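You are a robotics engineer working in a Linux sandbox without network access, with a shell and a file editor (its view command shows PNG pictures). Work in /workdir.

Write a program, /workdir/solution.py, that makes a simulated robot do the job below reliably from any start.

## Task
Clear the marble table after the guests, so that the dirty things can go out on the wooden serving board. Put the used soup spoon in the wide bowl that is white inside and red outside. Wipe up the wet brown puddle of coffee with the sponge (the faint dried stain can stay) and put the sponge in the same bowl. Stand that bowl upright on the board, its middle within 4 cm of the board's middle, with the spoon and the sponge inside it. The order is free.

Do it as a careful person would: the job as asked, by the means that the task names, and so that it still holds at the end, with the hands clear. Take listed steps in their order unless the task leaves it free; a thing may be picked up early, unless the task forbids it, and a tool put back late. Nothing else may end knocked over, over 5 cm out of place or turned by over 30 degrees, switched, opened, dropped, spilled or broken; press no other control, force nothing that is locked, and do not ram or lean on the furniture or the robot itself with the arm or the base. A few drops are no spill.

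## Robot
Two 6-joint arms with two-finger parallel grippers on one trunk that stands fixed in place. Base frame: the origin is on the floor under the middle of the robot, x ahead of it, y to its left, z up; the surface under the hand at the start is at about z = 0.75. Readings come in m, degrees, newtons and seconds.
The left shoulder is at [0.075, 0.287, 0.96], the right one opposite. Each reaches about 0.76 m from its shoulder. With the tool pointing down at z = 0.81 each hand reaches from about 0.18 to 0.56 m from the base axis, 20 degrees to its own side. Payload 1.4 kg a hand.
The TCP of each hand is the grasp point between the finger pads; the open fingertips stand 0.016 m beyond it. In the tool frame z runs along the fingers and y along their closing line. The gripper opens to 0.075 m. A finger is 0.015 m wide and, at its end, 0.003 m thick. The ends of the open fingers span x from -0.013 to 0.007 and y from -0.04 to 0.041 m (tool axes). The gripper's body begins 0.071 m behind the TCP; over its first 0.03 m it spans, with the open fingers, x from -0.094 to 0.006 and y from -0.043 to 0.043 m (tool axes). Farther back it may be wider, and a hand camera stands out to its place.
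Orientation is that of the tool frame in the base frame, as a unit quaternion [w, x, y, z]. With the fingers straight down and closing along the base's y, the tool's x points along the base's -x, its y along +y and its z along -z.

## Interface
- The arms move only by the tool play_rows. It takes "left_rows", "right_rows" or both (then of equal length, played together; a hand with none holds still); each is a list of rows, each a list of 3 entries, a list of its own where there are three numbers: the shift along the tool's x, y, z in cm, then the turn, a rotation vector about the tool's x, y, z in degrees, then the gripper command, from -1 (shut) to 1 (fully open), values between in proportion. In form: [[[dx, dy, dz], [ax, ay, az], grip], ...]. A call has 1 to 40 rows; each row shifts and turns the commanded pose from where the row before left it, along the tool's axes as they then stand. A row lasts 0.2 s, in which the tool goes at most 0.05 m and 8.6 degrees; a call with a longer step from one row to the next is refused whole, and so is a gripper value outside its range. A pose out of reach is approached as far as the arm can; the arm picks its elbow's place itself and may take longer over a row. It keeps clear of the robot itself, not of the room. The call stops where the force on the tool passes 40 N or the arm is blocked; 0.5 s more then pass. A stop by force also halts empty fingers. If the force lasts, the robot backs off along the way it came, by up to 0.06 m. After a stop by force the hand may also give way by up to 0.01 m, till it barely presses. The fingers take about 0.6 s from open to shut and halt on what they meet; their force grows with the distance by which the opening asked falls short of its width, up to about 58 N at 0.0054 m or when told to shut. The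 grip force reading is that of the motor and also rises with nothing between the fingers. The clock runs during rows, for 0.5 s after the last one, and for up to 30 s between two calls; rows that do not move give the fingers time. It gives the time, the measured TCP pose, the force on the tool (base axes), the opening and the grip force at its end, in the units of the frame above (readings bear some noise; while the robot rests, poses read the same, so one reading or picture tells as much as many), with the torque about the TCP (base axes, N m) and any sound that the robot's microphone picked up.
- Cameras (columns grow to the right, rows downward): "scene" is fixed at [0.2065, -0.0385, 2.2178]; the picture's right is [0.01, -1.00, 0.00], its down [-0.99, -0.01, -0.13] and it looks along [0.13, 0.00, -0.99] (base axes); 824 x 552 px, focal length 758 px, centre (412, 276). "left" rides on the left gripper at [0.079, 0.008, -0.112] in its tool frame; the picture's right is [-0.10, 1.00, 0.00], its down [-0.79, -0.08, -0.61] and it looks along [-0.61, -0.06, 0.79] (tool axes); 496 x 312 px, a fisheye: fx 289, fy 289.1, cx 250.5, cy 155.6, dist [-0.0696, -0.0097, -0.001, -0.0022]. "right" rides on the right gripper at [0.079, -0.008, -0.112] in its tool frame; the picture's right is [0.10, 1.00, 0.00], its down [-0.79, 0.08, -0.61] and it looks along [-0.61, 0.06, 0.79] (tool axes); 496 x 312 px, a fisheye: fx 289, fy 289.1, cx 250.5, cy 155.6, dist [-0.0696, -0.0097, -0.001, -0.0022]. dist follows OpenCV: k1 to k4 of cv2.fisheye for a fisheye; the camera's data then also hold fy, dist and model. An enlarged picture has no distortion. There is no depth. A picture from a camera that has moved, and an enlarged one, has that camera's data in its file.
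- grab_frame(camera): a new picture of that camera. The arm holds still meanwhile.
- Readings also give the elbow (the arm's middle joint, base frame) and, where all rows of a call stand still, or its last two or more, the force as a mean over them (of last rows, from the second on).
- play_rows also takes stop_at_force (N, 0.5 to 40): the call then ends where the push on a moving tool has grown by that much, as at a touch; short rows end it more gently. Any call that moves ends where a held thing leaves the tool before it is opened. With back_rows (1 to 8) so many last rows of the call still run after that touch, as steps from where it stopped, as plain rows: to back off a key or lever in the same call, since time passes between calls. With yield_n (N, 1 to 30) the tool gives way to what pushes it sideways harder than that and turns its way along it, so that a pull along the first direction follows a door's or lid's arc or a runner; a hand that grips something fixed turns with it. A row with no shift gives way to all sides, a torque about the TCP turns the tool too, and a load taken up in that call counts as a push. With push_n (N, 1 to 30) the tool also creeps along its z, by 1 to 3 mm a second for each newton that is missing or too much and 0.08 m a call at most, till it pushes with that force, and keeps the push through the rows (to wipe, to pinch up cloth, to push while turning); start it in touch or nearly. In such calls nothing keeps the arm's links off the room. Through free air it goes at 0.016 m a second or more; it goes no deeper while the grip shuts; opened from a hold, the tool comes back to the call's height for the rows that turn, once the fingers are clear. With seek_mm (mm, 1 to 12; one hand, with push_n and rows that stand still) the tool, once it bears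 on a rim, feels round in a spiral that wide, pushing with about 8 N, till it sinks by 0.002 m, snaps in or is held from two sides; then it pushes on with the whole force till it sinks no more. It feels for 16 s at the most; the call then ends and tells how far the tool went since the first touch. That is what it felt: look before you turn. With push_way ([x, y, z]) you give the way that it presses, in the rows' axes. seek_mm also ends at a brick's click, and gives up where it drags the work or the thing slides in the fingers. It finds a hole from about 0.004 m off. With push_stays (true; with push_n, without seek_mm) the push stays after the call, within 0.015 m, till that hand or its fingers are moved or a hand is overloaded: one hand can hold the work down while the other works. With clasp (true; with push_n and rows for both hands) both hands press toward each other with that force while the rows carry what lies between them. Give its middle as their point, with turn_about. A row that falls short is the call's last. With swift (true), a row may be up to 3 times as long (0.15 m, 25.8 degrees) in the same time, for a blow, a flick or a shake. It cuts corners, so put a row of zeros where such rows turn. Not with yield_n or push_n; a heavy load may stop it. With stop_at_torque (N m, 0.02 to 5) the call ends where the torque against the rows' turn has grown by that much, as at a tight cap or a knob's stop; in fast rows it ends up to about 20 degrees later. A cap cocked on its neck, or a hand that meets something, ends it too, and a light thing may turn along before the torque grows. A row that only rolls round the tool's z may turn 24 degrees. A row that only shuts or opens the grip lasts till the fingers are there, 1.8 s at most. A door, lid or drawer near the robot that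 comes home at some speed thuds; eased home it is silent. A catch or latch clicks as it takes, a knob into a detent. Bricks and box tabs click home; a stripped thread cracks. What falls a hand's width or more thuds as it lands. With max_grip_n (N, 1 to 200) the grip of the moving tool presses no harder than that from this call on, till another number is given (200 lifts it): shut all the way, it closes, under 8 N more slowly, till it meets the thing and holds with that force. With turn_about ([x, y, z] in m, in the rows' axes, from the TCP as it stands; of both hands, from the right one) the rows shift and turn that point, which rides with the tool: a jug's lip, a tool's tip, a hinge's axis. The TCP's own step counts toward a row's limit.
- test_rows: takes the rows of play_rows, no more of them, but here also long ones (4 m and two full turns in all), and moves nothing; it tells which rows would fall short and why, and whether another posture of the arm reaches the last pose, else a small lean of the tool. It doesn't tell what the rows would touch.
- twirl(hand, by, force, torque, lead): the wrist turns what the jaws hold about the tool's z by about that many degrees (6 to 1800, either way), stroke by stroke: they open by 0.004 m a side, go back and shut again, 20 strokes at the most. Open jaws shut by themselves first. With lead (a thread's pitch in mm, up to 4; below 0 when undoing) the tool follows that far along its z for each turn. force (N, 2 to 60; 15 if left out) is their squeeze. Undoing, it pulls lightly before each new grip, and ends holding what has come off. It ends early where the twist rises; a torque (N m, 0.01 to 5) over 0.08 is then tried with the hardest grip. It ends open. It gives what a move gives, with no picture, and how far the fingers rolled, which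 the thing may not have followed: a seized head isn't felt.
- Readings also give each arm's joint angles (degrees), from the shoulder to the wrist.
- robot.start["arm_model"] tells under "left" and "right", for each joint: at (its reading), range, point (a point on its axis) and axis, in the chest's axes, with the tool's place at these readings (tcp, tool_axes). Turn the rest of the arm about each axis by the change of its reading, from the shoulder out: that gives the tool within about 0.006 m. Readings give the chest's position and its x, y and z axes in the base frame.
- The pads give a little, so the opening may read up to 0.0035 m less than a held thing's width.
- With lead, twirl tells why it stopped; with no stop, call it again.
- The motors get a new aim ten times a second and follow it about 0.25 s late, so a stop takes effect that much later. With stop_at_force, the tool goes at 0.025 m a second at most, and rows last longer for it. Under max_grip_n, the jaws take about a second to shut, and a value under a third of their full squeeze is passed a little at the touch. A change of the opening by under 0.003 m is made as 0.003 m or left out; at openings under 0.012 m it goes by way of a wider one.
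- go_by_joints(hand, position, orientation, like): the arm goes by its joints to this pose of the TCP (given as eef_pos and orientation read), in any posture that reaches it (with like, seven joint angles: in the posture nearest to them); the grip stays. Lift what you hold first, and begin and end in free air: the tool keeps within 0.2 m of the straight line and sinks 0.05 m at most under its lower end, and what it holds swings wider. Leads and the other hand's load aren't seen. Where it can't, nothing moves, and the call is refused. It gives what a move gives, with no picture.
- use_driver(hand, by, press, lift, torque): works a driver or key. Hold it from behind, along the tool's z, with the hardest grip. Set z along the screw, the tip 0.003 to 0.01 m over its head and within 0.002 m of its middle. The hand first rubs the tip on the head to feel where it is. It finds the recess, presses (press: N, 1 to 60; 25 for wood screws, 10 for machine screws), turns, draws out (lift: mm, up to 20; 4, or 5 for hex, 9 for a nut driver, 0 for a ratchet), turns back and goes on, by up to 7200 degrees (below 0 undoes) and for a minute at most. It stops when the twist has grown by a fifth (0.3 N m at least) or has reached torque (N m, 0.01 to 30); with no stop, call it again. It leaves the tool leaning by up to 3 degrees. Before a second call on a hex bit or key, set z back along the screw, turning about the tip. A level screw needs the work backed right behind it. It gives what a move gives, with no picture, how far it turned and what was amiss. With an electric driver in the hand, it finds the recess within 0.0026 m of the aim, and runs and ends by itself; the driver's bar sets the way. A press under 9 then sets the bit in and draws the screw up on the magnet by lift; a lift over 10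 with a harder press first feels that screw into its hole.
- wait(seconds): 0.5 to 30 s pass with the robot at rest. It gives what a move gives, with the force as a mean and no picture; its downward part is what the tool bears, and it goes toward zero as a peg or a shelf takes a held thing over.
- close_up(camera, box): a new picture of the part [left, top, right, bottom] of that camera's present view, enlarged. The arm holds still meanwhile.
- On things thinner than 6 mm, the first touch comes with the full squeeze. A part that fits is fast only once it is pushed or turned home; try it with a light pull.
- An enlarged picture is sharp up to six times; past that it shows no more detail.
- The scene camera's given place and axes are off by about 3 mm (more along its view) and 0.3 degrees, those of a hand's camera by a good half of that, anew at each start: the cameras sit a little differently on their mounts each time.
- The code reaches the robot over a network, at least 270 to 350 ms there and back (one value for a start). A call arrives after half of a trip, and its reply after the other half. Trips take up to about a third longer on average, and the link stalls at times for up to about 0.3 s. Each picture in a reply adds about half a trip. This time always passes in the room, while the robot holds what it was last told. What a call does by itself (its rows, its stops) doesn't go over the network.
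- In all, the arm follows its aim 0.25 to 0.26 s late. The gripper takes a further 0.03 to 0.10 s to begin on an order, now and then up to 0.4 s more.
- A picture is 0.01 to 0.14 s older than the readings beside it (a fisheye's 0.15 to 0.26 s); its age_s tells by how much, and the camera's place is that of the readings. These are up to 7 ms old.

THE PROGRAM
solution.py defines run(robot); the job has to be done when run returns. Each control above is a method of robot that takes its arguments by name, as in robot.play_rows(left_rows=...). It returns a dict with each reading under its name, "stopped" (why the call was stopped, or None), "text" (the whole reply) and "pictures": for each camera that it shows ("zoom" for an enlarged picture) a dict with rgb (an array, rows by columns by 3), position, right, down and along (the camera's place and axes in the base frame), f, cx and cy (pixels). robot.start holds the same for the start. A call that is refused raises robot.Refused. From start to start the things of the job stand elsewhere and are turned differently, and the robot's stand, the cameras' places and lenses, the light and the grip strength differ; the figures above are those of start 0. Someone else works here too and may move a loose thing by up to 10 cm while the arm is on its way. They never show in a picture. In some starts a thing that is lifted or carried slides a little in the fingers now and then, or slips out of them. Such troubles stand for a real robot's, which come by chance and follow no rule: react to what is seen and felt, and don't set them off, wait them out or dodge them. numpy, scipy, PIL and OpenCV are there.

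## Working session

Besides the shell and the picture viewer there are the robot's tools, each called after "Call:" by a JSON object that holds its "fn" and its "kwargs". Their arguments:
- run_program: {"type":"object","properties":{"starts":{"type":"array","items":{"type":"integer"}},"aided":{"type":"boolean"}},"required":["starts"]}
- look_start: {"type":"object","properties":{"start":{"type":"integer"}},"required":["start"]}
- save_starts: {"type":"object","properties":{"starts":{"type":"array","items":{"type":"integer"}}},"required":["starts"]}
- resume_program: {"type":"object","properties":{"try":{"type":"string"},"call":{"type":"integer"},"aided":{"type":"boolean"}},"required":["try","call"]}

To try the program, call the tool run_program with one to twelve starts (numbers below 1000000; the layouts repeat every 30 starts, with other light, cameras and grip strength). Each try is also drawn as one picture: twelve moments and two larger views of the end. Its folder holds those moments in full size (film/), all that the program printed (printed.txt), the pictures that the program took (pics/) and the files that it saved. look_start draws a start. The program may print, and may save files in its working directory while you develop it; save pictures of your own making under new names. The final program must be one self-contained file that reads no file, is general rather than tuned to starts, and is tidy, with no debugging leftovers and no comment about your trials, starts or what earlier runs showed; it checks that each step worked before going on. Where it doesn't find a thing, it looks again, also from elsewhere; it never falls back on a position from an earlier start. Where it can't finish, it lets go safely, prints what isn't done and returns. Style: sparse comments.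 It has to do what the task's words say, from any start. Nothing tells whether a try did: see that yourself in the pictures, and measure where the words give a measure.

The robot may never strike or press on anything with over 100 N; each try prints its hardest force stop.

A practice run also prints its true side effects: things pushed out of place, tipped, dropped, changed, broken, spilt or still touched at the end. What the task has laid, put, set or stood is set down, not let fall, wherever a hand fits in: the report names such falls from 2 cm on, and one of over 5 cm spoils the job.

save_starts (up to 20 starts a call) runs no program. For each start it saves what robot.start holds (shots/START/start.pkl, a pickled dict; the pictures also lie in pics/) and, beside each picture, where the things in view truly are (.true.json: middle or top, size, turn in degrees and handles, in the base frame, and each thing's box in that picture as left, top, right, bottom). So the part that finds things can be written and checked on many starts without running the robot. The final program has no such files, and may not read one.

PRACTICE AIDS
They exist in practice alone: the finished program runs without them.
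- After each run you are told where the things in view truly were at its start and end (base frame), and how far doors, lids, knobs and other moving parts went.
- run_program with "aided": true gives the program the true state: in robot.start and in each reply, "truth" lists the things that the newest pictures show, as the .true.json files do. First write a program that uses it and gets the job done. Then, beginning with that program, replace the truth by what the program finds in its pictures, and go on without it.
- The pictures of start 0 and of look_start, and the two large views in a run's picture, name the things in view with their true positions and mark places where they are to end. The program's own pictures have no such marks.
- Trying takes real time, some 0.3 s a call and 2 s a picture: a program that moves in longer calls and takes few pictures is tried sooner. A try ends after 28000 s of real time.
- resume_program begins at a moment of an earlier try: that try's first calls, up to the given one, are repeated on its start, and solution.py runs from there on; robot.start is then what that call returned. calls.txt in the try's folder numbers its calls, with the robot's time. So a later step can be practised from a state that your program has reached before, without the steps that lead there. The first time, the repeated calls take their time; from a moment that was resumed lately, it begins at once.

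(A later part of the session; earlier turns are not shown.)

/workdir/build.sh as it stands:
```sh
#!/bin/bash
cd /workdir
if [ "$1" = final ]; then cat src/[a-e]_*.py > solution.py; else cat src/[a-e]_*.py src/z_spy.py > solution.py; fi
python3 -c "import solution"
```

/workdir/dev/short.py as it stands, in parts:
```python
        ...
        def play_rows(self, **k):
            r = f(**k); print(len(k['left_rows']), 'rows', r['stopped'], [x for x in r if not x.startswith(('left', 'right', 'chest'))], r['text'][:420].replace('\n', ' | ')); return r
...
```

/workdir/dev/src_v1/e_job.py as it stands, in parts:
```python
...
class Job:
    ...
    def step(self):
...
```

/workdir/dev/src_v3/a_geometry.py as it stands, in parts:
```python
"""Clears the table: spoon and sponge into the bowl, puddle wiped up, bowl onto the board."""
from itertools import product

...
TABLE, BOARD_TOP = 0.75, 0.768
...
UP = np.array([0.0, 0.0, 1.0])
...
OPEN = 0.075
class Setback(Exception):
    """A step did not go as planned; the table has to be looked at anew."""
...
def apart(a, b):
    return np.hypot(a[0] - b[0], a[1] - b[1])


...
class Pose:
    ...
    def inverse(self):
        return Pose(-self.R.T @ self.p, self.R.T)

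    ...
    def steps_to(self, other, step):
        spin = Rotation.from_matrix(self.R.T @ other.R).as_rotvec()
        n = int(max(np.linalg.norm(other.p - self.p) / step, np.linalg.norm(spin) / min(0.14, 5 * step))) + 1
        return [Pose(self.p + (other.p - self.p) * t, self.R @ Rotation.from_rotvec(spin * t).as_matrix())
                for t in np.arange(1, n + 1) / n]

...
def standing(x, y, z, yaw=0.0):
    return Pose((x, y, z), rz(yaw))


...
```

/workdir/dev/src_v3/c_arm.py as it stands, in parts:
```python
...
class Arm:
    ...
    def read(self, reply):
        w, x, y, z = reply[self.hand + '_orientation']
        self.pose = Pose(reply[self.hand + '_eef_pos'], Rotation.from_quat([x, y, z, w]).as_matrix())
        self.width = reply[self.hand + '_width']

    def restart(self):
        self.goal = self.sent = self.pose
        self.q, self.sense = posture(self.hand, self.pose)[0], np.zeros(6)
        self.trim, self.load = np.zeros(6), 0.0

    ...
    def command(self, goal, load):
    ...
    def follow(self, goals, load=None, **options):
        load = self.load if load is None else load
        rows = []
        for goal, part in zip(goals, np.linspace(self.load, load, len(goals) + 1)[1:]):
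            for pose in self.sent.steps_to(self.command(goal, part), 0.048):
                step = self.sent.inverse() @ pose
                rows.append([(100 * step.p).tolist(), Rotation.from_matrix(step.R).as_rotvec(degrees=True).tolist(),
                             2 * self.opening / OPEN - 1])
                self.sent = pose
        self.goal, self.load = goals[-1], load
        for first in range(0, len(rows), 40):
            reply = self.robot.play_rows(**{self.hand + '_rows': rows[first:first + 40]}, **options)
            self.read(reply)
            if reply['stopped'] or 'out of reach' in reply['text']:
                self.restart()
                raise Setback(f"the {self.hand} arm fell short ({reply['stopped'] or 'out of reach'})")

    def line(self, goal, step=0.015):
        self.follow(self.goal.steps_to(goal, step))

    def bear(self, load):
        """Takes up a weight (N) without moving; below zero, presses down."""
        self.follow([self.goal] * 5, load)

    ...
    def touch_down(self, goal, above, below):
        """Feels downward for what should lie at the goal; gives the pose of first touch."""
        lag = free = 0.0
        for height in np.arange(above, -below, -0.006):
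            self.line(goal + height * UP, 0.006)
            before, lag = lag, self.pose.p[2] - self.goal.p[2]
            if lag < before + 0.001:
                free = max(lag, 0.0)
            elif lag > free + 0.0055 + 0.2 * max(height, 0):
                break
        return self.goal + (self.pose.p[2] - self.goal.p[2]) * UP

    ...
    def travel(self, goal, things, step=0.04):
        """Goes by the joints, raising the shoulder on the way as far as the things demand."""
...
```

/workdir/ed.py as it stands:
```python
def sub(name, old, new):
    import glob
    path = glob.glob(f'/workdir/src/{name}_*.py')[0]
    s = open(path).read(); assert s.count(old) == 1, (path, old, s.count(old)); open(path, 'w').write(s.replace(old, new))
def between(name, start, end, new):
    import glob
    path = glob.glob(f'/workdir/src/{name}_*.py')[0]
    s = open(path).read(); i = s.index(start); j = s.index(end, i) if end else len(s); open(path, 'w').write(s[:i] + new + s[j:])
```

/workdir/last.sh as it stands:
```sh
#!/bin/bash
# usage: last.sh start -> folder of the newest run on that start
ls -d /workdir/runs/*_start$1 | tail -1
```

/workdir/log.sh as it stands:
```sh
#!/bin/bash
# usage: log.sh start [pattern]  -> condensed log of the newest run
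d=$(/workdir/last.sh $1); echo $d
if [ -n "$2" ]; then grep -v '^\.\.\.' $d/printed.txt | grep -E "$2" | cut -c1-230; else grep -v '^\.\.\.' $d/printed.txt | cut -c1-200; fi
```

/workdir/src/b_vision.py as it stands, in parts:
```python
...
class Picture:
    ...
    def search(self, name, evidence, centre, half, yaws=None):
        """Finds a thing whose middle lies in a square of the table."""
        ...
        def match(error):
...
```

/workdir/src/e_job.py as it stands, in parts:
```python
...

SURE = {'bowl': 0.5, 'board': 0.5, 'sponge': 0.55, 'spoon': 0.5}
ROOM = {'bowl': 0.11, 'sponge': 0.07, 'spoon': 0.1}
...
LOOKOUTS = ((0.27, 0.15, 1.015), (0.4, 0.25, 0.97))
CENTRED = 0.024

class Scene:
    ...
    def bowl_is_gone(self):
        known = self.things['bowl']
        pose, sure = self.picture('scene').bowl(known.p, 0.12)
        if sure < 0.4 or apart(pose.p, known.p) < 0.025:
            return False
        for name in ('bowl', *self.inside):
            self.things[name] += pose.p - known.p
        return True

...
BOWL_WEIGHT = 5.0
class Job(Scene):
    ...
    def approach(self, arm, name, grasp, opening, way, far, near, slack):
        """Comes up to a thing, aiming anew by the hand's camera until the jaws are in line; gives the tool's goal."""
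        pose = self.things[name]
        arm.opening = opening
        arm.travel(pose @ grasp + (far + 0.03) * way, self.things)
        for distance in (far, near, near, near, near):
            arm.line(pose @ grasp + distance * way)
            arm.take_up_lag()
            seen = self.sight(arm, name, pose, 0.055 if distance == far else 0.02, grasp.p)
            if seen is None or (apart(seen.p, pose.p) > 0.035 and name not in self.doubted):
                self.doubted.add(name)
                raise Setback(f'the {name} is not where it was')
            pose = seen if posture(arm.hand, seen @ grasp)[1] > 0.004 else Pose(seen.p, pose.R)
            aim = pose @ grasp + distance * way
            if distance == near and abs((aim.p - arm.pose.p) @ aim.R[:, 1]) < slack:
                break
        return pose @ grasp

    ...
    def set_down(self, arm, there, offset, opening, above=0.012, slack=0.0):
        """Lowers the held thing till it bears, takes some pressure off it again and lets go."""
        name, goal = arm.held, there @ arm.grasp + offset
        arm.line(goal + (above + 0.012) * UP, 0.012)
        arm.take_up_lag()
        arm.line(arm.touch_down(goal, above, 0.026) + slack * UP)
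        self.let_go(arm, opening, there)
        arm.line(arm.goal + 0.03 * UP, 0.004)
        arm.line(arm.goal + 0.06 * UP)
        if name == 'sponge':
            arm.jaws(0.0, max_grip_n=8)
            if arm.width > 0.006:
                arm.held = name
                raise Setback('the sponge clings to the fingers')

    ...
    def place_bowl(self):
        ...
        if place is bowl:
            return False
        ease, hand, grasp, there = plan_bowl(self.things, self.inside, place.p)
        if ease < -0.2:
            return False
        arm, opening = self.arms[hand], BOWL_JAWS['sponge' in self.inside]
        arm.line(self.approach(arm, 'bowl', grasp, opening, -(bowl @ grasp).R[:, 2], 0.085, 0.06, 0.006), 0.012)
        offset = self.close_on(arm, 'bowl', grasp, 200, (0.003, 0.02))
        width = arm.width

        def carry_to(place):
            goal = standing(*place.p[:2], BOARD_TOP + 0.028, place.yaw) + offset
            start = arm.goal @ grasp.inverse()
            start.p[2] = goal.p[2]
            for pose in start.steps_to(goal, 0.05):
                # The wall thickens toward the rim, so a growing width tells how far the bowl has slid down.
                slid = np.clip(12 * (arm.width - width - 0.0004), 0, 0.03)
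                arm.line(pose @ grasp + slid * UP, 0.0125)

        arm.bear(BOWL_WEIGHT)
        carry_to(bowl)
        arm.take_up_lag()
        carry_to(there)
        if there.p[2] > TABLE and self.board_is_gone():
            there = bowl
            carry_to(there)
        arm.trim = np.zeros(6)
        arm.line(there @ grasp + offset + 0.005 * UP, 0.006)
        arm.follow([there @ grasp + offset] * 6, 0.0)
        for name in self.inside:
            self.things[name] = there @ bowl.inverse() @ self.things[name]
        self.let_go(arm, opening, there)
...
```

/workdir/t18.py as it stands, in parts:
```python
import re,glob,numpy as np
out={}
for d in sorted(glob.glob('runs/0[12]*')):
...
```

```bash
cd /workdir && cat > falls.py <<'E'
import sys,re,glob
for d in sorted(sum((glob.glob(f'runs/{p}*') for p in sys.argv[1:]),[])):
    L=open(d+'/printed.txt').read().split('\n'); z=None; T={}; state=None
    for i,l in enumerate(L):
        m=re.match(r'#\d+ \d+s (\w) (\S+) p\[(-?\d+) (-?\d+) (-?\d+)\] err\[(-?\d+) (-?\d+) (-?\d+)\].* w([\d.]+)',l)
        if ' pic ' in l:
            for k in re.finditer(r'(\w+)\[(-?\d+) (-?\d+) (-?\d+)\](t\d+|top[\d.]+)',l): T[k[1]]=(int(k[2]),int(k[3]),int(k[4]),k[5])
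            if state and state['s']=='in' and ('sight' in l or 'bowl_is_gone' in l): state['off']=z-T[state['name']][2]; state['form']=T[state['name']][3]
            if state and state['s']=='out' and 'scene survey' in l:
                n=state['name']; rel=state['z']-state['off']
                print(f"{d[5:]:12s} {n:6s} w{state['w']} below tcp {state['off']} touch lags {state['lags'][-4:]} lowest {state['low']} release {state['z']} (lag {state['lag']}) fall {rel-T[n][2]} end {T[n][2]-T['bowl'][2]+42} {T[n][3]} off {T[n][0]-T['bowl'][0]},{T[n][1]-T['bowl'][1]}"); state=None
        if m:
            z=int(m[5])
            if m[2]=='travel<lower_into_bowl': state=dict(s='in',name='sponge' if float(m[9])>16 else 'spoon',lags=[],w=m[9],off=0,low=0)
            if state and state['s']=='in':
                if 'touch_down' in m[2]: state['lags'].append(int(m[8])); state['low']=z
                if 'let_go' in m[2]: state.update(s='out',z=z,lag=int(m[8]))
                if 'recover' in m[2]: state=None
E
python3 falls.py 018 020 | sort -k2,2 -s
```

```text
018_start2   sponge w39.4 below tcp 16 touch lags [1, 3, 4, 6] lowest 826 release 830 (lag 4) fall -10 end 56 top0.84 off -10,4
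018_start3   sponge w42.9 below tcp 2 touch lags [2, 1, 3, 5] lowest 818 release 821 (lag 3) fall -5 end 56 top0.845 off 0,8
018_start4   sponge w39.1 below tcp 9 touch lags [1, 2, 4, 7] lowest 818 release 821 (lag 2) fall -11 end 55 top0.851 off -5,15
018_start5   sponge w36.2 below tcp 19 touch lags [1, 3, 5, 7] lowest 833 release 837 (lag 4) fall -9 end 59 top0.846 off 13,-10
018_start6   sponge w40.3 below tcp 11 touch lags [3, 5, 6, 8] lowest 830 release 834 (lag 3) fall -3 end 58 top0.845 off 3,14
018_start8   sponge w30.1 below tcp 9 touch lags [1, 4, 7, 9] lowest 812 release 817 (lag 5) fall -8 end 48 top0.834 off 2,0
020_start8   sponge w39.8 below tcp 11 touch lags [1, 3, 5, 7] lowest 832 release 840 (lag 0) fall -2 end 63 top0.866 off -15,0
018_start2   spoon  w8.7 below tcp 39 touch lags [3, 7, 8, 11] lowest 881 release 888 (lag 6) fall 14 end 67 t42 off 66,5
018_start3   spoon  w7.2 below tcp 22 touch lags [2, 3, 7, 9] lowest 861 release 868 (lag 7) fall 14 end 64 t40 off 21,-55
018_start4   spoon  w8.4 below tcp 27 touch lags [1, 0, 2, 6] lowest 870 release 873 (lag 3) fall 13 end 65 t41 off 62,0
018_start5   spoon  w7.9 below tcp 34 touch lags [3, 6, 7, 7] lowest 857 release 859 (lag 2) fall -3 end 60 t38 off -15,41
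018_start6   spoon  w8.0 below tcp 33 touch lags [7, 7, 10, 14] lowest 875 release 880 (lag 5) fall 16 end 63 t39 off 25,-50
020_start8   spoon  w8.0 below tcp 12 touch lags [5, 7, 9, 12] lowest 843 release 848 (lag 5) fall 8 end 60 t37 off 38,21
018_start11  sponge w39.3 below tcp 12 touch lags [2, 3, 5, 8] lowest 826 release 830 (lag 4) fall -7 end 57 top0.842 off -10,7
018_start12  sponge w33.9 below tcp 3 touch lags [2, 4, 5, 7] lowest 803 release 804 (lag 1) fall -3 end 54 top0.832 off 16,14
018_start13  sponge w44.4 below tcp 9 touch lags [1, 1, 2, 5] lowest 818 release 822 (lag 3) fall -3 end 48 top0.833 off 1,0
018_start14  sponge w38.3 below tcp 17 touch lags [4, 5, 8, 10] lowest 822 release 828 (lag 6) fall -7 end 50 top0.852 off 7,-5
018_start15  sponge w36.0 below tcp 14 touch lags [6, 7, 11, 13] lowest 825 release 831 (lag 6) fall -9 end 58 top0.844 off 10,-9
018_start17  sponge w42.7 below tcp 10 touch lags [2, 3, 5, 7] lowest 821 release 825 (lag 4) fall -11 end 58 top0.846 off -13,10
020_start13  sponge w43.0 below tcp 10 touch lags [1, 3, 5, 7] lowest 821 release 830 (lag 0) fall 0 end 52 top0.849 off -10,-18
020_start14  sponge w29.5 below tcp 27 touch lags [1, 2, 7, 9] lowest 859 release 879 (lag 11) fall 25 end 59 top0.858 off -6,-2
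020_start18  sponge w31.8 below tcp 16 touch lags [6, 8, 10, 13] lowest 825 release 836 (lag 2) fall -3 end 55 top0.841 off 1,-8
020_start31  sponge w39.6 below tcp 17 touch lags [3, 3, 5, 7] lowest 829 release 841 (lag 3) fall -1 end 57 top0.841 off -11,-6
020_start33  sponge w40.5 below tcp 10 touch lags [3, 3, 5, 7] lowest 821 release 834 (lag 4) fall -3 end 59 top0.856 off -8,1
020_start36  sponge w28.2 below tcp 27 touch lags [2, 5, 7, 9] lowest 843 release 850 (lag -2) fall -3 end 58 top0.843 off 3,13
020_start37  sponge w42.4 below tcp 10 touch lags [2, 3, 5, 9] lowest 823 release 832 (lag 0) fall -1 end 55 top0.842 off -5,-5
020_start40  sponge w40.0 below tcp 13 touch lags [2, 2, 5, 6] lowest 820 release 833 (lag 3) fall -4 end 56 top0.842 off -8,6
020_start42  sponge w31.4 below tcp 13 touch lags [1, 2, 4, 7] lowest 805 release 812 (lag -3) fall -4 end 53 top0.822 off -5,-5
020_start43  sponge w44.3 below tcp 11 touch lags [1, 3, 5, 7] lowest 821 release 832 (lag 2) fall -1 end 54 top0.842 off -10,0
020_start46  sponge w28.6 below tcp 24 touch lags [3, 7, 8, 11] lowest 831 release 843 (lag 2) fall -3 end 54 top0.844 off -3,-1
018_start11  spoon  w8.3 below tcp 24 touch lags [7, 7, 11, 13] lowest 860 release 863 (lag 3) fall 9 end 62 t38 off 52,4
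018_start12  spoon  w9.3 below tcp 35 touch lags [-1, 2, 4, 9] lowest 861 release 863 (lag 2) fall 14 end 64 t43 off -18,-55
018_start14  spoon  w9.5 below tcp 55 touch lags [1, 2, 5, 9] lowest 898 release 899 (lag 1) fall 6 end 70 t45 off 70,23
018_start15  spoon  w7.3 below tcp 21 touch lags [4, 7, 8, 9] lowest 851 release 852 (lag 1) fall 1 end 62 t40 off -16,47
018_start17  spoon  w6.3 below tcp 13 touch lags [1, 1, 5, 5] lowest 845 release 847 (lag 2) fall 3 end 63 t40 off 22,-51
020_start13  spoon  w7.3 below tcp 27 touch lags [-1, 1, 5, 7] lowest 857 release 859 (lag 2) fall 0 end 64 t40 off 0,58
020_start14  spoon  w9.5 below tcp 43 touch lags [3, 3, 7, 12] lowest 870 release 878 (lag 8) fall 3 end 64 t40 off 29,52
020_start18  spoon  w8.5 below tcp 22 touch lags [1, 0, 4, 7] lowest 857 release 857 (lag 1) fall 5 end 62 t38 off 34,42
020_start31  spoon  w8.6 below tcp 29 touch lags [2, 2, 5, 8] lowest 866 release 865 (lag -1) fall 5 end 63 t39 off 56,-7
020_start33  spoon  w7.8 below tcp 25 touch lags [0, 1, 5, 8] lowest 866 release 871 (lag 5) fall 15 end 63 t39 off 18,-54
020_start36  spoon  w7.0 below tcp 18 touch lags [2, 1, 6, 11] lowest 858 release 859 (lag 1) fall 9 end 64 t40 off 30,-50
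020_start37  spoon  w9.0 below tcp 34 touch lags [3, 5, 4, 4] lowest 857 release 858 (lag 1) fall -4 end 60 t36 off 7,43
020_start40  spoon  w7.3 below tcp 16 touch lags [0, 0, 4, 8] lowest 864 release 869 (lag 5) fall 19 end 66 t42 off 20,-61
020_start42  spoon  w8.1 below tcp 35 touch lags [-4, 1, 5, 10] lowest 859 release 867 (lag 8) fall 13 end 69 t45 off 71,-17
020_start43  spoon  w7.0 below tcp 11 touch lags [4, 4, 9, 15] lowest 845 release 847 (lag 2) fall 1 end 67 t43 off 51,43
020_start46  spoon  w8.1 below tcp 27 touch lags [3, 2, 7, 12] lowest 864 release 867 (lag 4) fall 6 end 66 t42 off 65,11
```

```bash
cd /workdir && python3 - <<'E'
from ed import *
sub('a',"from itertools import product","import re\nfrom itertools import product")
between('c',"        rows = []\n        for goal, part","    def line(self","""        rows, poses = [], []
        for goal, part in zip(goals, np.linspace(self.load, load, len(goals) + 1)[1:]):
            for pose in self.sent.steps_to(self.command(goal, part), 0.048):
                step, self.sent = self.sent.inverse() @ pose, pose
                rows.append([(100 * step.p).tolist(), Rotation.from_matrix(step.R).as_rotvec(degrees=True).tolist(),
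                             2 * self.opening / OPEN - 1])
                poses.append(pose)
        self.goal, self.load = goals[-1], load
        for first in range(0, len(rows), 40):
            self.play(rows[first:first + 40], poses[first:first + 40], options)

    def play(self, rows, poses, options):
        reply = self.robot.play_rows(**{self.hand + '_rows': rows}, **options)
        self.read(reply)
        if reply['stopped']:
            self.restart()
            raise Setback(f"the {self.hand} arm was stopped: {reply['stopped']}")
        # A row that is well out of reach ends the call, but stays the commanded pose.
        short = re.search(r'out of reach.*row (\\d+)', reply['text'])
        cut = poses[:int(short[1])][-1] if short else poses[-1]
        if np.linalg.norm(cut.p - self.pose.p) < np.linalg.norm(poses[-1].p - self.pose.p) - 0.01:
            self.restart()
            self.sent = cut
            raise Setback(f'the {self.hand} arm fell short')

""")
sub('c',"elif lag > free + 0.0055 + 0.2 * max(height, 0):","elif height < above and lag > free + 0.0055 + 0.2 * max(height, 0):")
sub('e',"SURE = {'bowl': 0.5,","SURE = {'bowl': 0.55,")
sub('e',"CENTRED = 0.024","CENTRED = 0.03")
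sub('e',"if sure < 0.4 or apart(pose.p, known.p) < 0.025:","if sure < 0.45 or apart(pose.p, known.p) < 0.015:")
sub('e',"""        arm.travel(pose @ grasp + (far + 0.03) * way, self.things)
""","""        arm.travel(pose @ grasp + (far + 0.03) * way, self.things)
        if name == 'bowl' and self.bowl_is_gone():
            raise Setback('the bowl is not where it was')
""")
sub('e',"""        arm.line(arm.touch_down(goal, above, 0.026) + slack * UP)
""","""        arm.line(arm.touch_down(goal, above, 0.026) + slack * UP)
        if slack and arm.pose.p[2] > arm.goal.p[2] + 0.005:
            arm.line(arm.goal + (arm.goal.p[2] - arm.pose.p[2]) * UP)
""")
sub('e',"""        width = arm.width

        def carry_to(place):
            goal = standing(*place.p[:2], BOARD_TOP + 0.028, place.yaw) + offset""","""        arm.bear(BOWL_WEIGHT)
        width = arm.width

        def carry_to(place):
            goal = standing(*place.p[:2], BOARD_TOP + 0.034, place.yaw) + offset""")
sub('e',"slid = np.clip(12 * (arm.width - width - 0.0004), 0, 0.03)","slid = np.clip(20 * (arm.width - width), 0, 0.04)")
sub('e',"""        arm.bear(BOWL_WEIGHT)
        carry_to(bowl)""","""        carry_to(bowl)""")
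E
grep -n "bowl_is_gone" -B3 -A3 src/e_job.py | sed -n 1,60p
```

```text
112-        votes = picture.votes('board', self.things['board'], picture.evidence('board'))
113-        return np.mean(votes < 0) > max(0.04, 0.35 * np.mean(votes > 0))
114-
115:    def bowl_is_gone(self):
116-        known = self.things['bowl']
117-        pose, sure = self.picture('scene').bowl(known.p, 0.12)
118-        if sure < 0.45 or apart(pose.p, known.p) < 0.015:
--
168-        pose = self.things[name]
169-        arm.opening = opening
170-        arm.travel(pose @ grasp + (far + 0.03) * way, self.things)
171:        if name == 'bowl' and self.bowl_is_gone():
172-            raise Setback('the bowl is not where it was')
173-        for distance in (far, near, near, near, near):
174-            arm.line(pose @ grasp + distance * way)
--
341-        arm.travel(there @ arm.grasp + 0.1 * UP, self.things, 0.025)
342-        arm.line(there @ arm.grasp + 0.08 * UP)
343-        arm.take_up_lag()
344:        if self.bowl_is_gone():
345-            raise Setback('the bowl is not where it was')
346-        seen = self.sight(arm, 'bowl', bowl, 0.04) or bowl
347-        arm.line(there @ arm.grasp + (seen.p - bowl.p) + 0.055 * UP, 0.012)
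```

```bash
cd /workdir && ./build.sh
```

```text
(no output)
```

Call:
{"fn": "run_program", "kwargs": {"starts": [42,72,102,14,44,66,39,60,68,62,64,65], "aided": true}}

```text
start 42: the program ran to its end; ended at 268 s after 138 calls; force stops 0; side effects: none; picture: runs/022_start42/film.png
truly, at the start (base frame, m): soup spoon middle [0.399, -0.092, 0.759], turned -64.0 degrees; noodle bowl middle [0.545, 0.028, 0.792], turned 44.0 degrees; sponge middle [0.476, 0.289, 0.766]; wooden serving board top [0.73, -0.114, 0.768], turned -125.0 degrees
truly, at the end (base frame, m): soup spoon middle [0.793, -0.134, 0.832], turned 124.0 degrees; noodle bowl middle [0.743, -0.099, 0.81], turned 37.0 degrees; sponge middle [0.747, -0.087, 0.829]; wooden serving board top [0.73, -0.114, 0.768], turned -125.0 degrees
................................................................................................................................................................................................................................................................................................................................................................................................................................................................................................................................................................................................................................................................................................................................................................................................................................................................................................................................................................................................................................................................................................................................................................................................................................................................................................................................................................................................................................................................................................................................................................................................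...................................................................................................................................................................................................................................................................................................................................................................................................................................................................................................................................................................................................................................................................................................................................................................................................................................................................................................................................................................................................

start 72: the program ran to its end; ended at 348 s after 178 calls; force stops 0; side effects: none; picture: runs/022_start72/film.png
truly, at the start (base frame, m): soup spoon middle [0.399, -0.092, 0.759], turned -64.0 degrees; noodle bowl middle [0.545, 0.028, 0.792], turned 44.0 degrees; sponge middle [0.476, 0.289, 0.766]; wooden serving board top [0.73, -0.114, 0.768], turned -125.0 degrees
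truly, at the end (base frame, m): soup spoon middle [0.704, -0.159, 0.832], turned 65.0 degrees; noodle bowl middle [0.724, -0.104, 0.81], turned 47.0 degrees; sponge middle [0.738, -0.102, 0.825]; wooden serving board top [0.73, -0.114, 0.768], turned -125.0 degrees
...................................................................................................................................................................................................................................................................................................................................................................................................................................................................................................................................................................................................................................................................................................................................................................................................................................................................................................................................................................................................................................................................................................................................................................................................................................................................................................................................................................................................................................................................................................................................................................................................................................................................................................................................................................................................................................................................................................................................................................................................................................................................................................................................................................................................................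................................................................................................................................................................................................................................................................................................................................................................................

start 102: the program ran to its end; ended at 426 s after 218 calls; force stops 0; side effects: soup spoon was dropped, not set down; soup spoon was let fall 10 cm into its place; picture: runs/022_start102/film.png
truly, at the start (base frame, m): soup spoon middle [0.399, -0.092, 0.759], turned -64.0 degrees; noodle bowl middle [0.545, 0.028, 0.792], turned 44.0 degrees; sponge middle [0.476, 0.289, 0.766]; wooden serving board top [0.73, -0.114, 0.768], turned -125.0 degrees
truly, at the end (base frame, m): soup spoon middle [0.78, -0.077, 0.832], turned -127.0 degrees; noodle bowl middle [0.728, -0.108, 0.81], turned 15.0 degrees; sponge middle [0.736, -0.121, 0.82]; wooden serving board top [0.73, -0.114, 0.768], turned -125.0 degrees
......................................................................................................................................................................................................................................................................................................................................................................................................................................................................................................................................................................................................................................................................................................................................................................................................................................................................................................................................................................................................................................................................................................................................................................................................................................................................................................................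.............................................................................................................................................................................................................................................................................................................................................................................................................................................................................................................................................................................................................................................................................................................................................................................................................................................................................................................................................................................................................................................................................................................................................................................................................................................................................

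start 14: the program ran to its end; ended at 279 s after 143 calls; force stops 0; side effects: none; picture: runs/022_start14/film.png
truly, at the start (base frame, m): soup spoon middle [0.305, 0.029, 0.759], turned -87.0 degrees; noodle bowl middle [0.54, -0.07, 0.792], turned 180.0 degrees; sponge middle [0.553, 0.216, 0.766]; wooden serving board top [0.534, -0.349, 0.768], turned -17.0 degrees; wooden serving board middle [0.534, -0.349, 0.759], turned -17.0 degrees
truly, at the end (base frame, m): soup spoon middle [0.592, -0.332, 0.832], turned 163.0 degrees; noodle bowl middle [0.532, -0.335, 0.81], turned 152.0 degrees; sponge middle [0.521, -0.328, 0.826]; wooden serving board middle [0.534, -0.349, 0.759], turned -17.0 degrees
..........................................................................................................................................................................................................................................................................................................................................................................................................................................................................................................................................................................................................................................................................................................................................................................................................................................................................................................................................................................................................................................................................................................................................................................................................................................................................................................................................................................................................................................................................................................................................................................................................................................................................................................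.........................................................................................................................................................................................................................................................................................................................................................................................................................................................................................................................................................................................................................................................................................................................................................................................................................................................................................

start 44: the program ran to its end; ended at 270 s after 145 calls; force stops 0; side effects: none; picture: runs/022_start44/film.png
truly, at the start (base frame, m): soup spoon middle [0.305, 0.029, 0.759], turned -87.0 degrees; noodle bowl middle [0.54, -0.07, 0.792], turned 180.0 degrees; sponge middle [0.553, 0.216, 0.766]; wooden serving board top [0.534, -0.349, 0.768], turned -17.0 degrees; wooden serving board middle [0.534, -0.349, 0.759], turned -17.0 degrees
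truly, at the end (base frame, m): soup spoon middle [0.572, -0.35, 0.827], turned 155.0 degrees; noodle bowl middle [0.534, -0.33, 0.81], turned 152.0 degrees; sponge middle [0.523, -0.304, 0.827]; wooden serving board middle [0.534, -0.349, 0.759], turned -17.0 degrees
................................................................................................................................................................................................................................................................................................................................................................................................................................................................................................................................................................................................................................................................................................................................................................................................................................................................................................................................................................................................................................................................................................................................................................................................................................................................................................................................................................................................................................................................................................................................................................................................................................................................................................................................................................................................................................................................................................................................................................................................................................................................................................................................................................................................................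...................................................................................................................................................................................................................................................................................................................................................................................

start 66: the program ran to its end; ended at 264 s after 143 calls; force stops 0; side effects: none; picture: runs/022_start66/film.png
truly, at the start (base frame, m): soup spoon middle [0.339, -0.037, 0.759], turned -57.0 degrees; noodle bowl middle [0.499, 0.083, 0.792], turned -46.0 degrees; sponge middle [0.525, 0.309, 0.766]; wooden serving board top [0.624, -0.173, 0.768], turned 43.0 degrees; wooden serving board middle [0.624, -0.173, 0.759], turned 43.0 degrees
truly, at the end (base frame, m): soup spoon middle [0.662, -0.195, 0.833], turned 140.0 degrees; noodle bowl middle [0.611, -0.163, 0.81], turned -73.0 degrees; sponge middle [0.604, -0.154, 0.825]
...............................................................................................................................................................................................................................................................................................................................................................................................................................................................................................................................................................................................................................................................................................................................................................................................................................................................................................................................................................................................................................................................................................................................................................................................................................................................................................................................................................................................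....................................................................................................................................................................................................................................................................................................................................................................................................................................................................................................................................................................................................................................................................................................................................................................................................................................................................................................................................................................................................................................................................................................................................................................................................

start 39: the program ran to its end; ended at 338 s after 181 calls; force stops 0; side effects: none; picture: runs/022_start39/film.png
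truly, at the start (base frame, m): soup spoon middle [0.391, -0.006, 0.759], turned -79.0 degrees; noodle bowl middle [0.54, -0.02, 0.792], turned 180.0 degrees; sponge middle [0.654, 0.158, 0.766]; wooden serving board top [0.404, -0.256, 0.768], turned 12.0 degrees; wooden serving board middle [0.404, -0.256, 0.759], turned 12.0 degrees
truly, at the end (base frame, m): soup spoon middle [0.428, -0.302, 0.83], turned 112.0 degrees; noodle bowl middle [0.415, -0.253, 0.81], turned 167.0 degrees; sponge middle [0.392, -0.241, 0.823]; wooden serving board middle [0.404, -0.256, 0.759], turned 12.0 degrees
.........................................................................................................................................................................................................................................................................................................................................................................................................................................................................................................................................................................................................................................................................................................................................................................................................................................................................................................................................................................................................................................................................................................................................................................................................................................................................................................................................................................................................................................................................................................................................................................................................................................................................................................................................................................................................................................................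..........................................................................................................................................................................................................................................................................................................................................................................................................................................................................................................................................................................................................................................................................................................................................

start 60: the program ran to its end; ended at 295 s after 158 calls; force stops 0; side effects: none; picture: runs/022_start60/film.png
truly, at the start (base frame, m): soup spoon middle [0.303, 0.024, 0.759], turned -121.0 degrees; noodle bowl middle [0.596, -0.012, 0.792], turned 85.0 degrees; sponge middle [0.676, 0.177, 0.766]; wooden serving board top [0.52, -0.222, 0.768], turned 176.0 degrees; wooden serving board middle [0.52, -0.222, 0.759], turned 176.0 degrees
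truly, at the end (base frame, m): soup spoon middle [0.558, -0.188, 0.83], turned -159.0 degrees; noodle bowl middle [0.516, -0.221, 0.81], turned 76.0 degrees; sponge middle [0.511, -0.23, 0.825]; wooden serving board top [0.52, -0.222, 0.768], turned 176.0 degrees
....................................................................................................................................................................................................................................................................................................................................................................................................................................................................................................................................................................................................................................................................................................................................................................................................................................................................................................................................................................................................................................................................................................................................................................................................................................................................................................................................................................................................................................................................................................................................................................................................................................................................................................................................................................................................................................................................................................................................................................................................................................................................................................................................................................................................................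...............................................................................................................................................................................................................................................................................................................................................................................

start 68: the program ran to its end; ended at 258 s after 146 calls; force stops 0; side effects: none; picture: runs/022_start68/film.png
truly, at the start (base frame, m): soup spoon middle [0.398, 0.005, 0.759], turned -89.0 degrees; noodle bowl middle [0.576, -0.019, 0.792], turned 88.0 degrees; sponge middle [0.618, 0.199, 0.766]; wooden serving board top [0.52, -0.247, 0.768], turned 171.0 degrees; wooden serving board middle [0.52, -0.247, 0.759], turned 171.0 degrees
truly, at the end (base frame, m): soup spoon middle [0.559, -0.222, 0.83], turned -158.0 degrees; noodle bowl middle [0.512, -0.248, 0.81], turned 56.0 degrees; sponge middle [0.49, -0.241, 0.828]
......................................................................................................................................................................................................................................................................................................................................................................................................................................................................................................................................................................................................................................................................................................................................................................................................................................................................................................................................................................................................................................................................................................................................................................................................................................................................................................................................................................................................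.............................................................................................................................................................................................................................................................................................................................................................................................................................................................................................................................................................................................................................................................................................................................................................................................................................................................................................................................................................................................................................................................................................................................................................................................

start 62: the program ran to its end; ended at 362 s after 182 calls; force stops 0; side effects: none; picture: runs/022_start62/film.png
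truly, at the start (base frame, m): soup spoon middle [0.313, -0.025, 0.759], turned -12.0 degrees; noodle bowl middle [0.555, 0.019, 0.792], turned 87.0 degrees; sponge middle [0.63, 0.207, 0.766]; wooden serving board top [0.528, -0.264, 0.768], turned -1.0 degrees; wooden serving board middle [0.528, -0.264, 0.759], turned -1.0 degrees
truly, at the end (base frame, m): soup spoon middle [0.559, -0.301, 0.83], turned 120.0 degrees; noodle bowl middle [0.543, -0.251, 0.81], turned 60.0 degrees; sponge middle [0.546, -0.238, 0.826]; wooden serving board top [0.528, -0.264, 0.768], turned -1.0 degrees; wooden serving board middle [0.528, -0.264, 0.759], turned -1.0 degrees
.....................................................................................................................................................................................................................................................................................................................................................................................................................................................................................................................................................................................................................................................................................................................................................................................................................................................................................................................................................................................................................................................................................................................................................................................................................................................................................................................................................................................................................................................................................................................................................................................................................................................................................................................................................................................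..............................................................................................................................................................................................................................................................................................................................................................................................................................................................................................................................................................................................................................................................................................................................................................................................................

start 64: the program ran to its end; ended at 321 s after 168 calls; force stops 0; side effects: none; picture: runs/022_start64/film.png
truly, at the start (base frame, m): soup spoon middle [0.292, 0.008, 0.759], turned -93.0 degrees; noodle bowl middle [0.613, -0.009, 0.792], turned 179.0 degrees; sponge middle [0.653, 0.259, 0.766]; wooden serving board top [0.522, -0.304, 0.768], turned 19.0 degrees; wooden serving board middle [0.522, -0.304, 0.759], turned 19.0 degrees
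truly, at the end (base frame, m): soup spoon middle [0.57, -0.294, 0.831], turned 180.0 degrees; noodle bowl middle [0.518, -0.301, 0.81], turned 151.0 degrees; sponge middle [0.509, -0.306, 0.827]; wooden serving board middle [0.522, -0.304, 0.759], turned 19.0 degrees
................................................................................................................................................................................................................................................................................................................................................................................................................................................................................................................................................................................................................................................................................................................................................................................................................................................................................................................................................................................................................................................................................................................................................................................................................................................................................................................................................................................................................................................................................................................................................................................................................................................................................................................................................................................................................................................................................................................................................................................................................................................................................................................................................................................................................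...................................................................................................................................................................................................................................................................................................................................................................................

start 65: the program ran to its end; ended at 269 s after 149 calls; force stops 0; side effects: none; picture: runs/022_start65/film.png
truly, at the start (base frame, m): soup spoon middle [0.333, 0.076, 0.759], turned 97.0 degrees; noodle bowl middle [0.654, 0.026, 0.792], turned 149.0 degrees; sponge middle [0.636, 0.245, 0.766]; wooden serving board top [0.551, -0.219, 0.768], turned 8.0 degrees; wooden serving board middle [0.551, -0.219, 0.759], turned 8.0 degrees
truly, at the end (base frame, m): soup spoon middle [0.523, -0.147, 0.834], turned -72.0 degrees; noodle bowl middle [0.546, -0.206, 0.81], turned 138.0 degrees; sponge middle [0.557, -0.208, 0.824]; wooden serving board top [0.551, -0.219, 0.768], turned 8.0 degrees
..............................................................................................................................................................................................................................................................................................................................................................................................................................................................................................................................................................................................................................................................................................................................................................................................................................................................................................................................................................................................................................................................................................................................................................................................................................................................................................................................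.....................................................................................................................................................................................................................................................................................................................................................................................................................................................................................................................................................................................................................................................................................................................................................................................................................................................................................................................................................................................................................................................................................................................................................................................................................................................................
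```

```bash
cd /workdir && ./log.sh 102 | sed -n 1,110p | cut -c1-210
```

```text
/workdir/runs/022_start102
#1 3s l travel<park p[198 450 1000] err[-2 0 0] rot[0.4 0.2 0.1] F[4 2 3] w74.9 g0 
#2 6s r travel<park p[199 -449 1000] err[-1 1 0] rot[-0.1 -0.3 -0.1] F[2 -1 1] w74.9 g0 
#3 pic scene survey spoon[399 -92 759]t0y-64 bowl[545 28 792]t0y44 sponge[476 289 766]top0.782
#4 pic zoom look_into_bowl
#5 pic zoom survey
== survey {'bowl': ('[548 18 750]', 0), 'board': ('[734 -124 750]', 55), 'sponge': ('[479 278 750]', 164), 'spoon': ('[402 -102 750]', -65)} in  coffee 6131 sponge 
   bowl:1.54 board:0.95 bowl:1.56 handle:0.03 sponge:0.00 edge:0.00 sponge:0.97 edge:0.93 spoon:0.89 
-- plan_pick spoon ease 1.00 right 0.0s uses 48 best 1.00
-- plan_pick spoon ease 0.62 left 0.0s uses 27 best 0.86
#6 16s l travel<approach p[391 -79 846] err[-0 -0 0] rot[-0.2 0.2 -0.1] F[-8 8 -0] w50.2 g0 
#7 17s l line<approach p[390 -80 816] err[-1 -1 0] rot[-0.2 0.1 -0.4] F[3 -3 2] w50.2 g0 
#8 pic left sight board[730 -114 759]t0y-125
   found [399 -73 750] yaw -65 shift [-3 29] sure 0.70
#9 19s l line<approach p[389 -48 792] err[1 2 -2] rot[0.3 0.2 0.2] F[4 -5 0] w50.2 g0 
#10 pic left sight
   found [399 -71 750] yaw -64 shift [0 2] sure 0.77
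#11 22s l line<touch_down p[388 -48 771] err[-0 0 3] rot[-0.1 -0.0 0.1] F[-1 1 2] w50.2 g0 
#12 23s l line<touch_down p[388 -48 764] err[0 0 2] rot[-0.1 -0.0 0.1] F[-1 -0 2] w50.2 g0 
#13 25s l line<touch_down p[388 -48 764] err[0 0 8] rot[-0.1 -0.0 0.2] F[-2 2 5] w50.2 g0 
#14 26s l line<take p[388 -48 765] err[0 -0 3] rot[-0.1 -0.0 0.2] F[-1 2 -2] w50.2 g0 
#15 28s l jaws<close_on p[389 -49 765] err[1 -1 4] rot[-0.3 -0.0 0.5] F[1 -1 -0] w8.7 g23 
#16 30s l line<take p[387 -47 794] err[-1 1 -3] rot[0.3 0.5 0.4] F[0 -1 -2] w8.7 g24 
#17 32s l travel<lower_into_bowl p[402 -57 848] err[0 0 0] rot[0.0 0.0 0.0] F[-0 -0 0] w0.0 g28 the left arm was stopped: stopped in row 4 (left hand): the held thing left the tool; the commanded pose
the left arm was stopped: stopped in row 4 (left hand): the held thing left the tool; the commanded pose is now the measured one
#18 35s l recover<run p[391 -34 921] err[1 -0 -1] rot[-0.1 0.2 0.2] F[-1 0 -3] w0.0 g28 
#19 39s l travel<park p[200 450 1000] err[-0 -0 -0] rot[0.1 0.0 0.8] F[4 3 3] w0.0 g28 
#20 pic scene survey spoon[395 -76 759]t0y-58
#21 pic zoom look_into_bowl
#22 pic zoom survey
== survey {'bowl': ('[548 18 750]', 0), 'board': ('[733 -124 750]', 54), 'sponge': ('[479 278 750]', 164), 'spoon': ('[398 -85 750]', -60)} in  coffee 6124 sponge 
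   bowl:1.53 board:0.94 bowl:1.56 handle:0.02 sponge:0.00 edge:0.00 sponge:0.97 edge:0.94 spoon:0.91 
-- plan_pick spoon ease 1.00 right 0.0s uses 48 best 1.00
-- plan_pick spoon ease 0.62 left 0.0s uses 27 best 0.86
#23 48s l travel<approach p[384 -66 847] err[-1 -3 1] rot[-0.5 -0.1 -0.1] F[-7 8 -0] w50.2 g0 
#24 49s l line<approach p[382 -64 818] err[-2 -1 2] rot[-0.3 0.4 -0.3] F[0 0 2] w50.2 g0 
#25 pic left sight
   found [395 -57 750] yaw -59 shift [-3 28] sure 0.75
#26 51s l line<approach p[383 -35 791] err[1 0 -3] rot[0.4 0.2 0.1] F[6 -7 -2] w50.2 g0 
#27 pic left sight spoon[473 -41 759]t13y-57
   found [424 -34 750] yaw -50 shift [30 23] sure -0.98
the spoon is not where it was
#28 54s l jaws<recover p[382 -34 793] err[0 1 -1] rot[0.0 -0.1 0.2] F[2 -4 -1] w74.9 g0 
#29 56s l recover<run p[372 -17 870] err[1 0 -0] rot[-0.3 -0.4 0.4] F[2 -4 -2] w74.9 g0 
#30 60s l travel<park p[201 451 999] err[1 1 -1] rot[-0.1 0.2 0.3] F[2 1 1] w74.9 g0 
#31 pic scene survey
#32 pic zoom look_into_bowl
#33 pic zoom survey
== survey {'bowl': ('[548 18 750]', 0), 'board': ('[733 -124 750]', 54), 'sponge': ('[479 279 750]', 164), 'spoon': ('[549 -53 750]', -124)} in  coffee 6125 sponge 
   bowl:1.46 board:0.94 bowl:1.53 handle:0.02 sponge:0.00 edge:0.00 sponge:0.97 edge:0.93 spoon:0.89 
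-- plan_bowl  ease 0.97 left 0.2s 
#34 67s l travel<approach p[420 81 898] err[-2 -1 -2] rot[-0.1 0.4 -0.5] F[-3 1 2] w46.0 g0 
#35 pic scene bowl_is_gone
   found [548 18 750] yaw 0 shift [0 0] sure 1.51
#36 69s l line<approach p[436 74 874] err[-1 0 -1] rot[-0.1 0.5 -0.1] F[-2 2 1] w46.0 g0 
#37 pic left sight
   found [542 29 734] yaw 0 shift [-6 11] sure 1.03
#38 74s l line<approach p[445 76 842] err[-1 0 0] rot[-0.1 0.0 0.1] F[-3 0 3] w46.0 g0 
#39 pic left sight
   found [548 28 731] yaw 0 shift [0 10] sure 0.97
#40 79s l line<place_bowl p[482 58 790] err[1 -1 0] rot[-0.2 -0.0 -0.0] F[-3 1 1] w46.0 g0 
#41 81s l jaws<close_on p[486 57 792] err[4 -2 2] rot[-0.2 -1.2 -0.0] F[-3 0 1] w10.6 g51 
#42 83s l bear<place_bowl p[487 55 794] err[6 -4 4] rot[-0.6 -1.4 0.1] F[-0 1 -4] w10.6 g51 
#43 84s l line<carry_to p[483 57 839] err[2 -2 -2] rot[-0.2 -0.4 0.2] F[0 1 -9] w10.6 g51 
#44 86s l line<carry_to p[491 99 841] err[1 2 -0] rot[0.4 0.3 0.2] F[4 -2 -6] w10.6 g51 
#45 88s l line<carry_to p[497 136 841] err[-1 1 -0] rot[0.8 0.3 0.3] F[5 -2 -6] w10.6 g51 
#46 90s l line<carry_to p[507 174 841] err[-0 2 -0] rot[0.6 0.4 0.2] F[5 -2 -5] w10.6 g51 
#47 92s l line<place_bowl p[508 173 795] err[-0 1 0] rot[0.1 0.0 0.3] F[-0 -1 -3] w10.6 g51 
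#48 94s l place_bowl<run p[508 173 792] err[1 1 3] rot[0.2 -0.5 0.3] F[-1 1 5] w10.6 g51 
#49 96s l jaws<let_go p[508 173 792] err[0 1 2] rot[0.2 -0.5 0.3] F[-1 0 3] w46.4 g0 
#50 98s l line<place_bowl p[454 186 872] err[1 -1 0] rot[-0.0 -0.3 0.2] F[2 -1 -1] w46.4 g0 
#51 102s l travel<park p[200 450 999] err[-0 -0 -1] rot[0.3 -0.1 0.2] F[3 1 0] w46.4 g0 
#52 pic scene survey bowl[575 163 792]t0y62
#53 pic zoom look_into_bowl
#54 pic zoom survey
== survey {'bowl': ('[578 152 750]', 0), 'board': ('[733 -124 750]', 54), 'sponge': ('[479 279 750]', 164), 'spoon': ('[476 -50 750]', -57)} in  coffee 4683 sponge 
   bowl:1.48 board:0.94 bowl:1.48 handle:0.01 sponge:0.00 edge:0.00 sponge:0.97 edge:0.93 spoon:0.93 
-- plan_pick spoon ease 1.00 right 0.0s uses 48 best 1.00
-- plan_pick spoon ease 0.71 left 0.0s uses 18 best 0.86
#55 111s l travel<approach p[460 -30 846] err[-1 -2 0] rot[-0.2 0.5 0.1] F[-7 6 -1] w50.5 g0 
#56 112s l line<approach p[461 -31 818] err[-1 -2 2] rot[-0.4 0.3 -0.2] F[3 -2 1] w50.5 g0 
#57 pic left sight
   found [471 -22 750] yaw -56 shift [-5 28] sure 0.69
#58 114s l line<approach p[456 -1 790] err[-0 1 -4] rot[0.1 0.2 -0.2] F[7 -6 -2] w50.5 g0 
#59 pic left sight
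   found [468 -17 750] yaw -55 shift [-2 5] sure 0.67
#60 117s l line<touch_down p[454 4 770] err[1 0 2] rot[-0.1 -0.1 0.0] F[3 -3 0] w50.5 g0 
#61 118s l line<touch_down p[454 5 765] err[0 1 3] rot[0.0 0.1 -0.1] F[-0 1 2] w50.5 g0 
#62 119s l line<touch_down p[454 4 764] err[1 1 8] rot[-0.0 0.1 0.0] F[-1 1 4] w50.5 g0 
#63 121s l line<touch_down p[454 4 763] err[0 1 13] rot[-0.1 0.2 -0.0] F[-3 1 7] w50.5 g0 
#64 122s l line<take p[454 4 764] err[1 1 3] rot[-0.2 0.1 0.0] F[-1 -0 -2] w50.5 g0 
#65 124s l jaws<close_on p[456 4 766] err[2 0 4] rot[-0.1 -0.1 0.2] F[0 0 0] w8.7 g35 
#66 126s l line<take p[453 6 793] err[-0 3 -3] rot[0.5 0.6 0.2] F[-0 0 -3] w8.7 g34 
#67 131s l travel<lower_into_bowl p[581 165 963] err[0 0 0] rot[0.0 0.0 0.0] F[0 0 0] w0.0 g36 the left arm was stopped: stopped in row 18 (left hand): the held thing left the tool; the commanded pose
the left arm was stopped: stopped in row 18 (left hand): the held thing left the tool; the commanded pose is now the measured one
#68 138s l travel<park p[200 450 1000] err[-0 -0 0] rot[0.1 -0.3 -0.2] F[4 3 3] w0.0 g36 
#69 pic scene survey spoon[600 220 815]t42y-113
#70 pic zoom look_into_bowl
#71 pic zoom survey
== survey {'bowl': ('[578 152 750]', 0), 'board': ('[734 -124 750]', 55), 'spoon': ('[599 204 808]', -112), 'sponge': ('[479 279 750]', 163)} in {'spoon'} coffee 4704 sponge 
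   bowl:1.45 board:0.94 bowl:1.44 handle:0.34 sponge:0.00 edge:0.00 sponge:0.97 edge:0.93 
-- plan_pick sponge ease 0.48 left 0.0s uses 16 best 1.00
-- plan_pick sponge ease 0.48 left 0.0s uses 12 best 0.97
#72 144s l travel<approach p[470 281 874] err[-1 1 -1] rot[-0.2 0.5 -0.1] F[3 0 1] w74.9 g0 
#73 145s l line<approach p[471 281 845] err[0 1 0] rot[-0.2 0.3 -0.1] F[-1 -1 3] w74.9 g0 
#74 pic left sight
   found [457 295 750] yaw 163 shift [-21 17] sure 0.97
#75 147s l line<approach p[448 297 809] err[-1 -0 -1] rot[0.0 -0.0 0.2] F[-0 -1 2] w74.9 g0 
#76 pic left sight
   found [462 295 750] yaw 164 shift [5 0] sure 0.81
```

```bash
cd /workdir && for d in runs/022_*; do echo $d; grep -v '^[#=. -]' $d/printed.txt | grep -v '^$' | cut -c1-150; done; python3 falls.py 022
```

```text
runs/022_start102
the left arm was stopped: stopped in row 4 (left hand): the held thing left the tool; the commanded pose is now the measured one
the spoon is not where it was
the left arm was stopped: stopped in row 18 (left hand): the held thing left the tool; the commanded pose is now the measured one
the right arm was stopped: stopped in row 5 (right hand): the arm was blocked; the commanded pose is now the measured one
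the right arm was stopped: stopped in row 5 (right hand): the arm was blocked; the commanded pose is now the measured one
All done.
runs/022_start14
the spoon is not where it was
the right arm was stopped: stopped in row 2 (right hand): the held thing left the tool; the commanded pose is now the measured one
All done.
runs/022_start39
the left arm was stopped: stopped in row 1 (left hand): the held thing left the tool; the commanded pose is now the measured one
All done.
runs/022_start42
All done.
runs/022_start44
All done.
runs/022_start60
All done.
runs/022_start62
the spoon is not where it was
the right arm was stopped: stopped in row 5 (right hand): the held thing left the tool; the commanded pose is now the measured one
All done.
runs/022_start64
the bowl is not where it was
All done.
runs/022_start65
All done.
runs/022_start66
All done.
runs/022_start68
All done.
runs/022_start72
All done.
022_start102 spoon  w0.0 below tcp -7 touch lags [1, 3, 5, 8] lowest 770 release 775 (lag 5) fall -33 end 65 t42 off 25,57
022_start102 sponge w27.7 below tcp 16 touch lags [8, 8, 12, 15] lowest 803 release 814 (lag 2) fall -8 end 56 top0.829 off 8,-11
022_start14  sponge w42.7 below tcp 12 touch lags [1, 0, 4, 6] lowest 832 release 840 (lag -1) fall 2 end 58 top0.844 off -11,7
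022_start39  spoon  w9.0 below tcp 30 touch lags [1, 4, 4, 5] lowest 858 release 862 (lag 4) fall 4 end 60 t36 off 11,-43
022_start39  sponge w41.6 below tcp 9 touch lags [6, 7, 9, 11] lowest 823 release 836 (lag 4) fall 4 end 55 top0.858 off -23,12
022_start42  spoon  w8.4 below tcp 27 touch lags [4, 3, 8, 10] lowest 850 release 851 (lag 1) fall 12 end 62 t38 off -18,-51
022_start42  sponge w31.6 below tcp 6 touch lags [1, 3, 6, 7] lowest 810 release 820 (lag 1) fall 1 end 63 top0.838 off 13,16
022_start44  spoon  w9.7 below tcp 52 touch lags [6, 7, 11, 15] lowest 868 release 871 (lag 3) fall -8 end 59 t35 off 38,-20
022_start44  sponge w37.7 below tcp 16 touch lags [5, 6, 9, 11] lowest 841 release 851 (lag 1) fall 8 end 59 top0.86 off -11,26
022_start60  spoon  w9.4 below tcp 29 touch lags [1, 1, 4, 7] lowest 866 release 868 (lag 2) fall 10 end 61 t37 off 43,22
022_start60  sponge w39.4 below tcp 10 touch lags [0, 4, 6, 9] lowest 822 release 831 (lag 0) fall -4 end 57 top0.843 off -5,-9
022_start62  spoon  w8.2 below tcp 30 touch lags [0, -1, 4, 7] lowest 870 release 872 (lag 2) fall 12 end 62 t38 off 20,-48
022_start62  sponge w39.5 below tcp 14 touch lags [1, 2, 5, 9] lowest 826 release 837 (lag 2) fall -3 end 58 top0.842 off 3,13
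022_start64  spoon  w8.3 below tcp 25 touch lags [-1, 0, 4, 7] lowest 860 release 859 (lag -1) fall 4 end 62 t38 off 51,4
022_start64  sponge w43.3 below tcp 8 touch lags [2, 4, 6, 10] lowest 822 release 835 (lag 4) fall 0 end 59 top0.849 off -9,-5
022_start65  spoon  w6.4 below tcp 19 touch lags [3, 3, 3, 7] lowest 856 release 859 (lag 2) fall 6 end 66 t41 off -19,59
022_start65  sponge w39.2 below tcp 13 touch lags [2, 3, 6, 8] lowest 826 release 835 (lag 0) fall -2 end 56 top0.845 off 11,-2
022_start66  spoon  w8.4 below tcp 31 touch lags [5, 5, 9, 12] lowest 874 release 884 (lag 10) fall 20 end 65 t41 off 51,-32
022_start66  sponge w33.6 below tcp 22 touch lags [1, 2, 5, 6] lowest 848 release 857 (lag 0) fall 10 end 57 top0.843 off -7,9
022_start68  spoon  w8.1 below tcp 8 touch lags [-2, 0, 3, 6] lowest 833 release 833 (lag 0) fall -3 end 60 t36 off 38,24
022_start68  sponge w39.2 below tcp 11 touch lags [4, 7, 9, 11] lowest 833 release 845 (lag 3) fall 6 end 60 top0.855 off -22,7
022_start72  spoon  w8.3 below tcp 28 touch lags [2, 6, 9, 10] lowest 853 release 855 (lag 2) fall 13 end 64 t40 off -20,-57
022_start72  sponge w31.7 below tcp 6 touch lags [5, 6, 7, 9] lowest 809 release 819 (lag 2) fall 5 end 58 top0.831 off 11,1
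```

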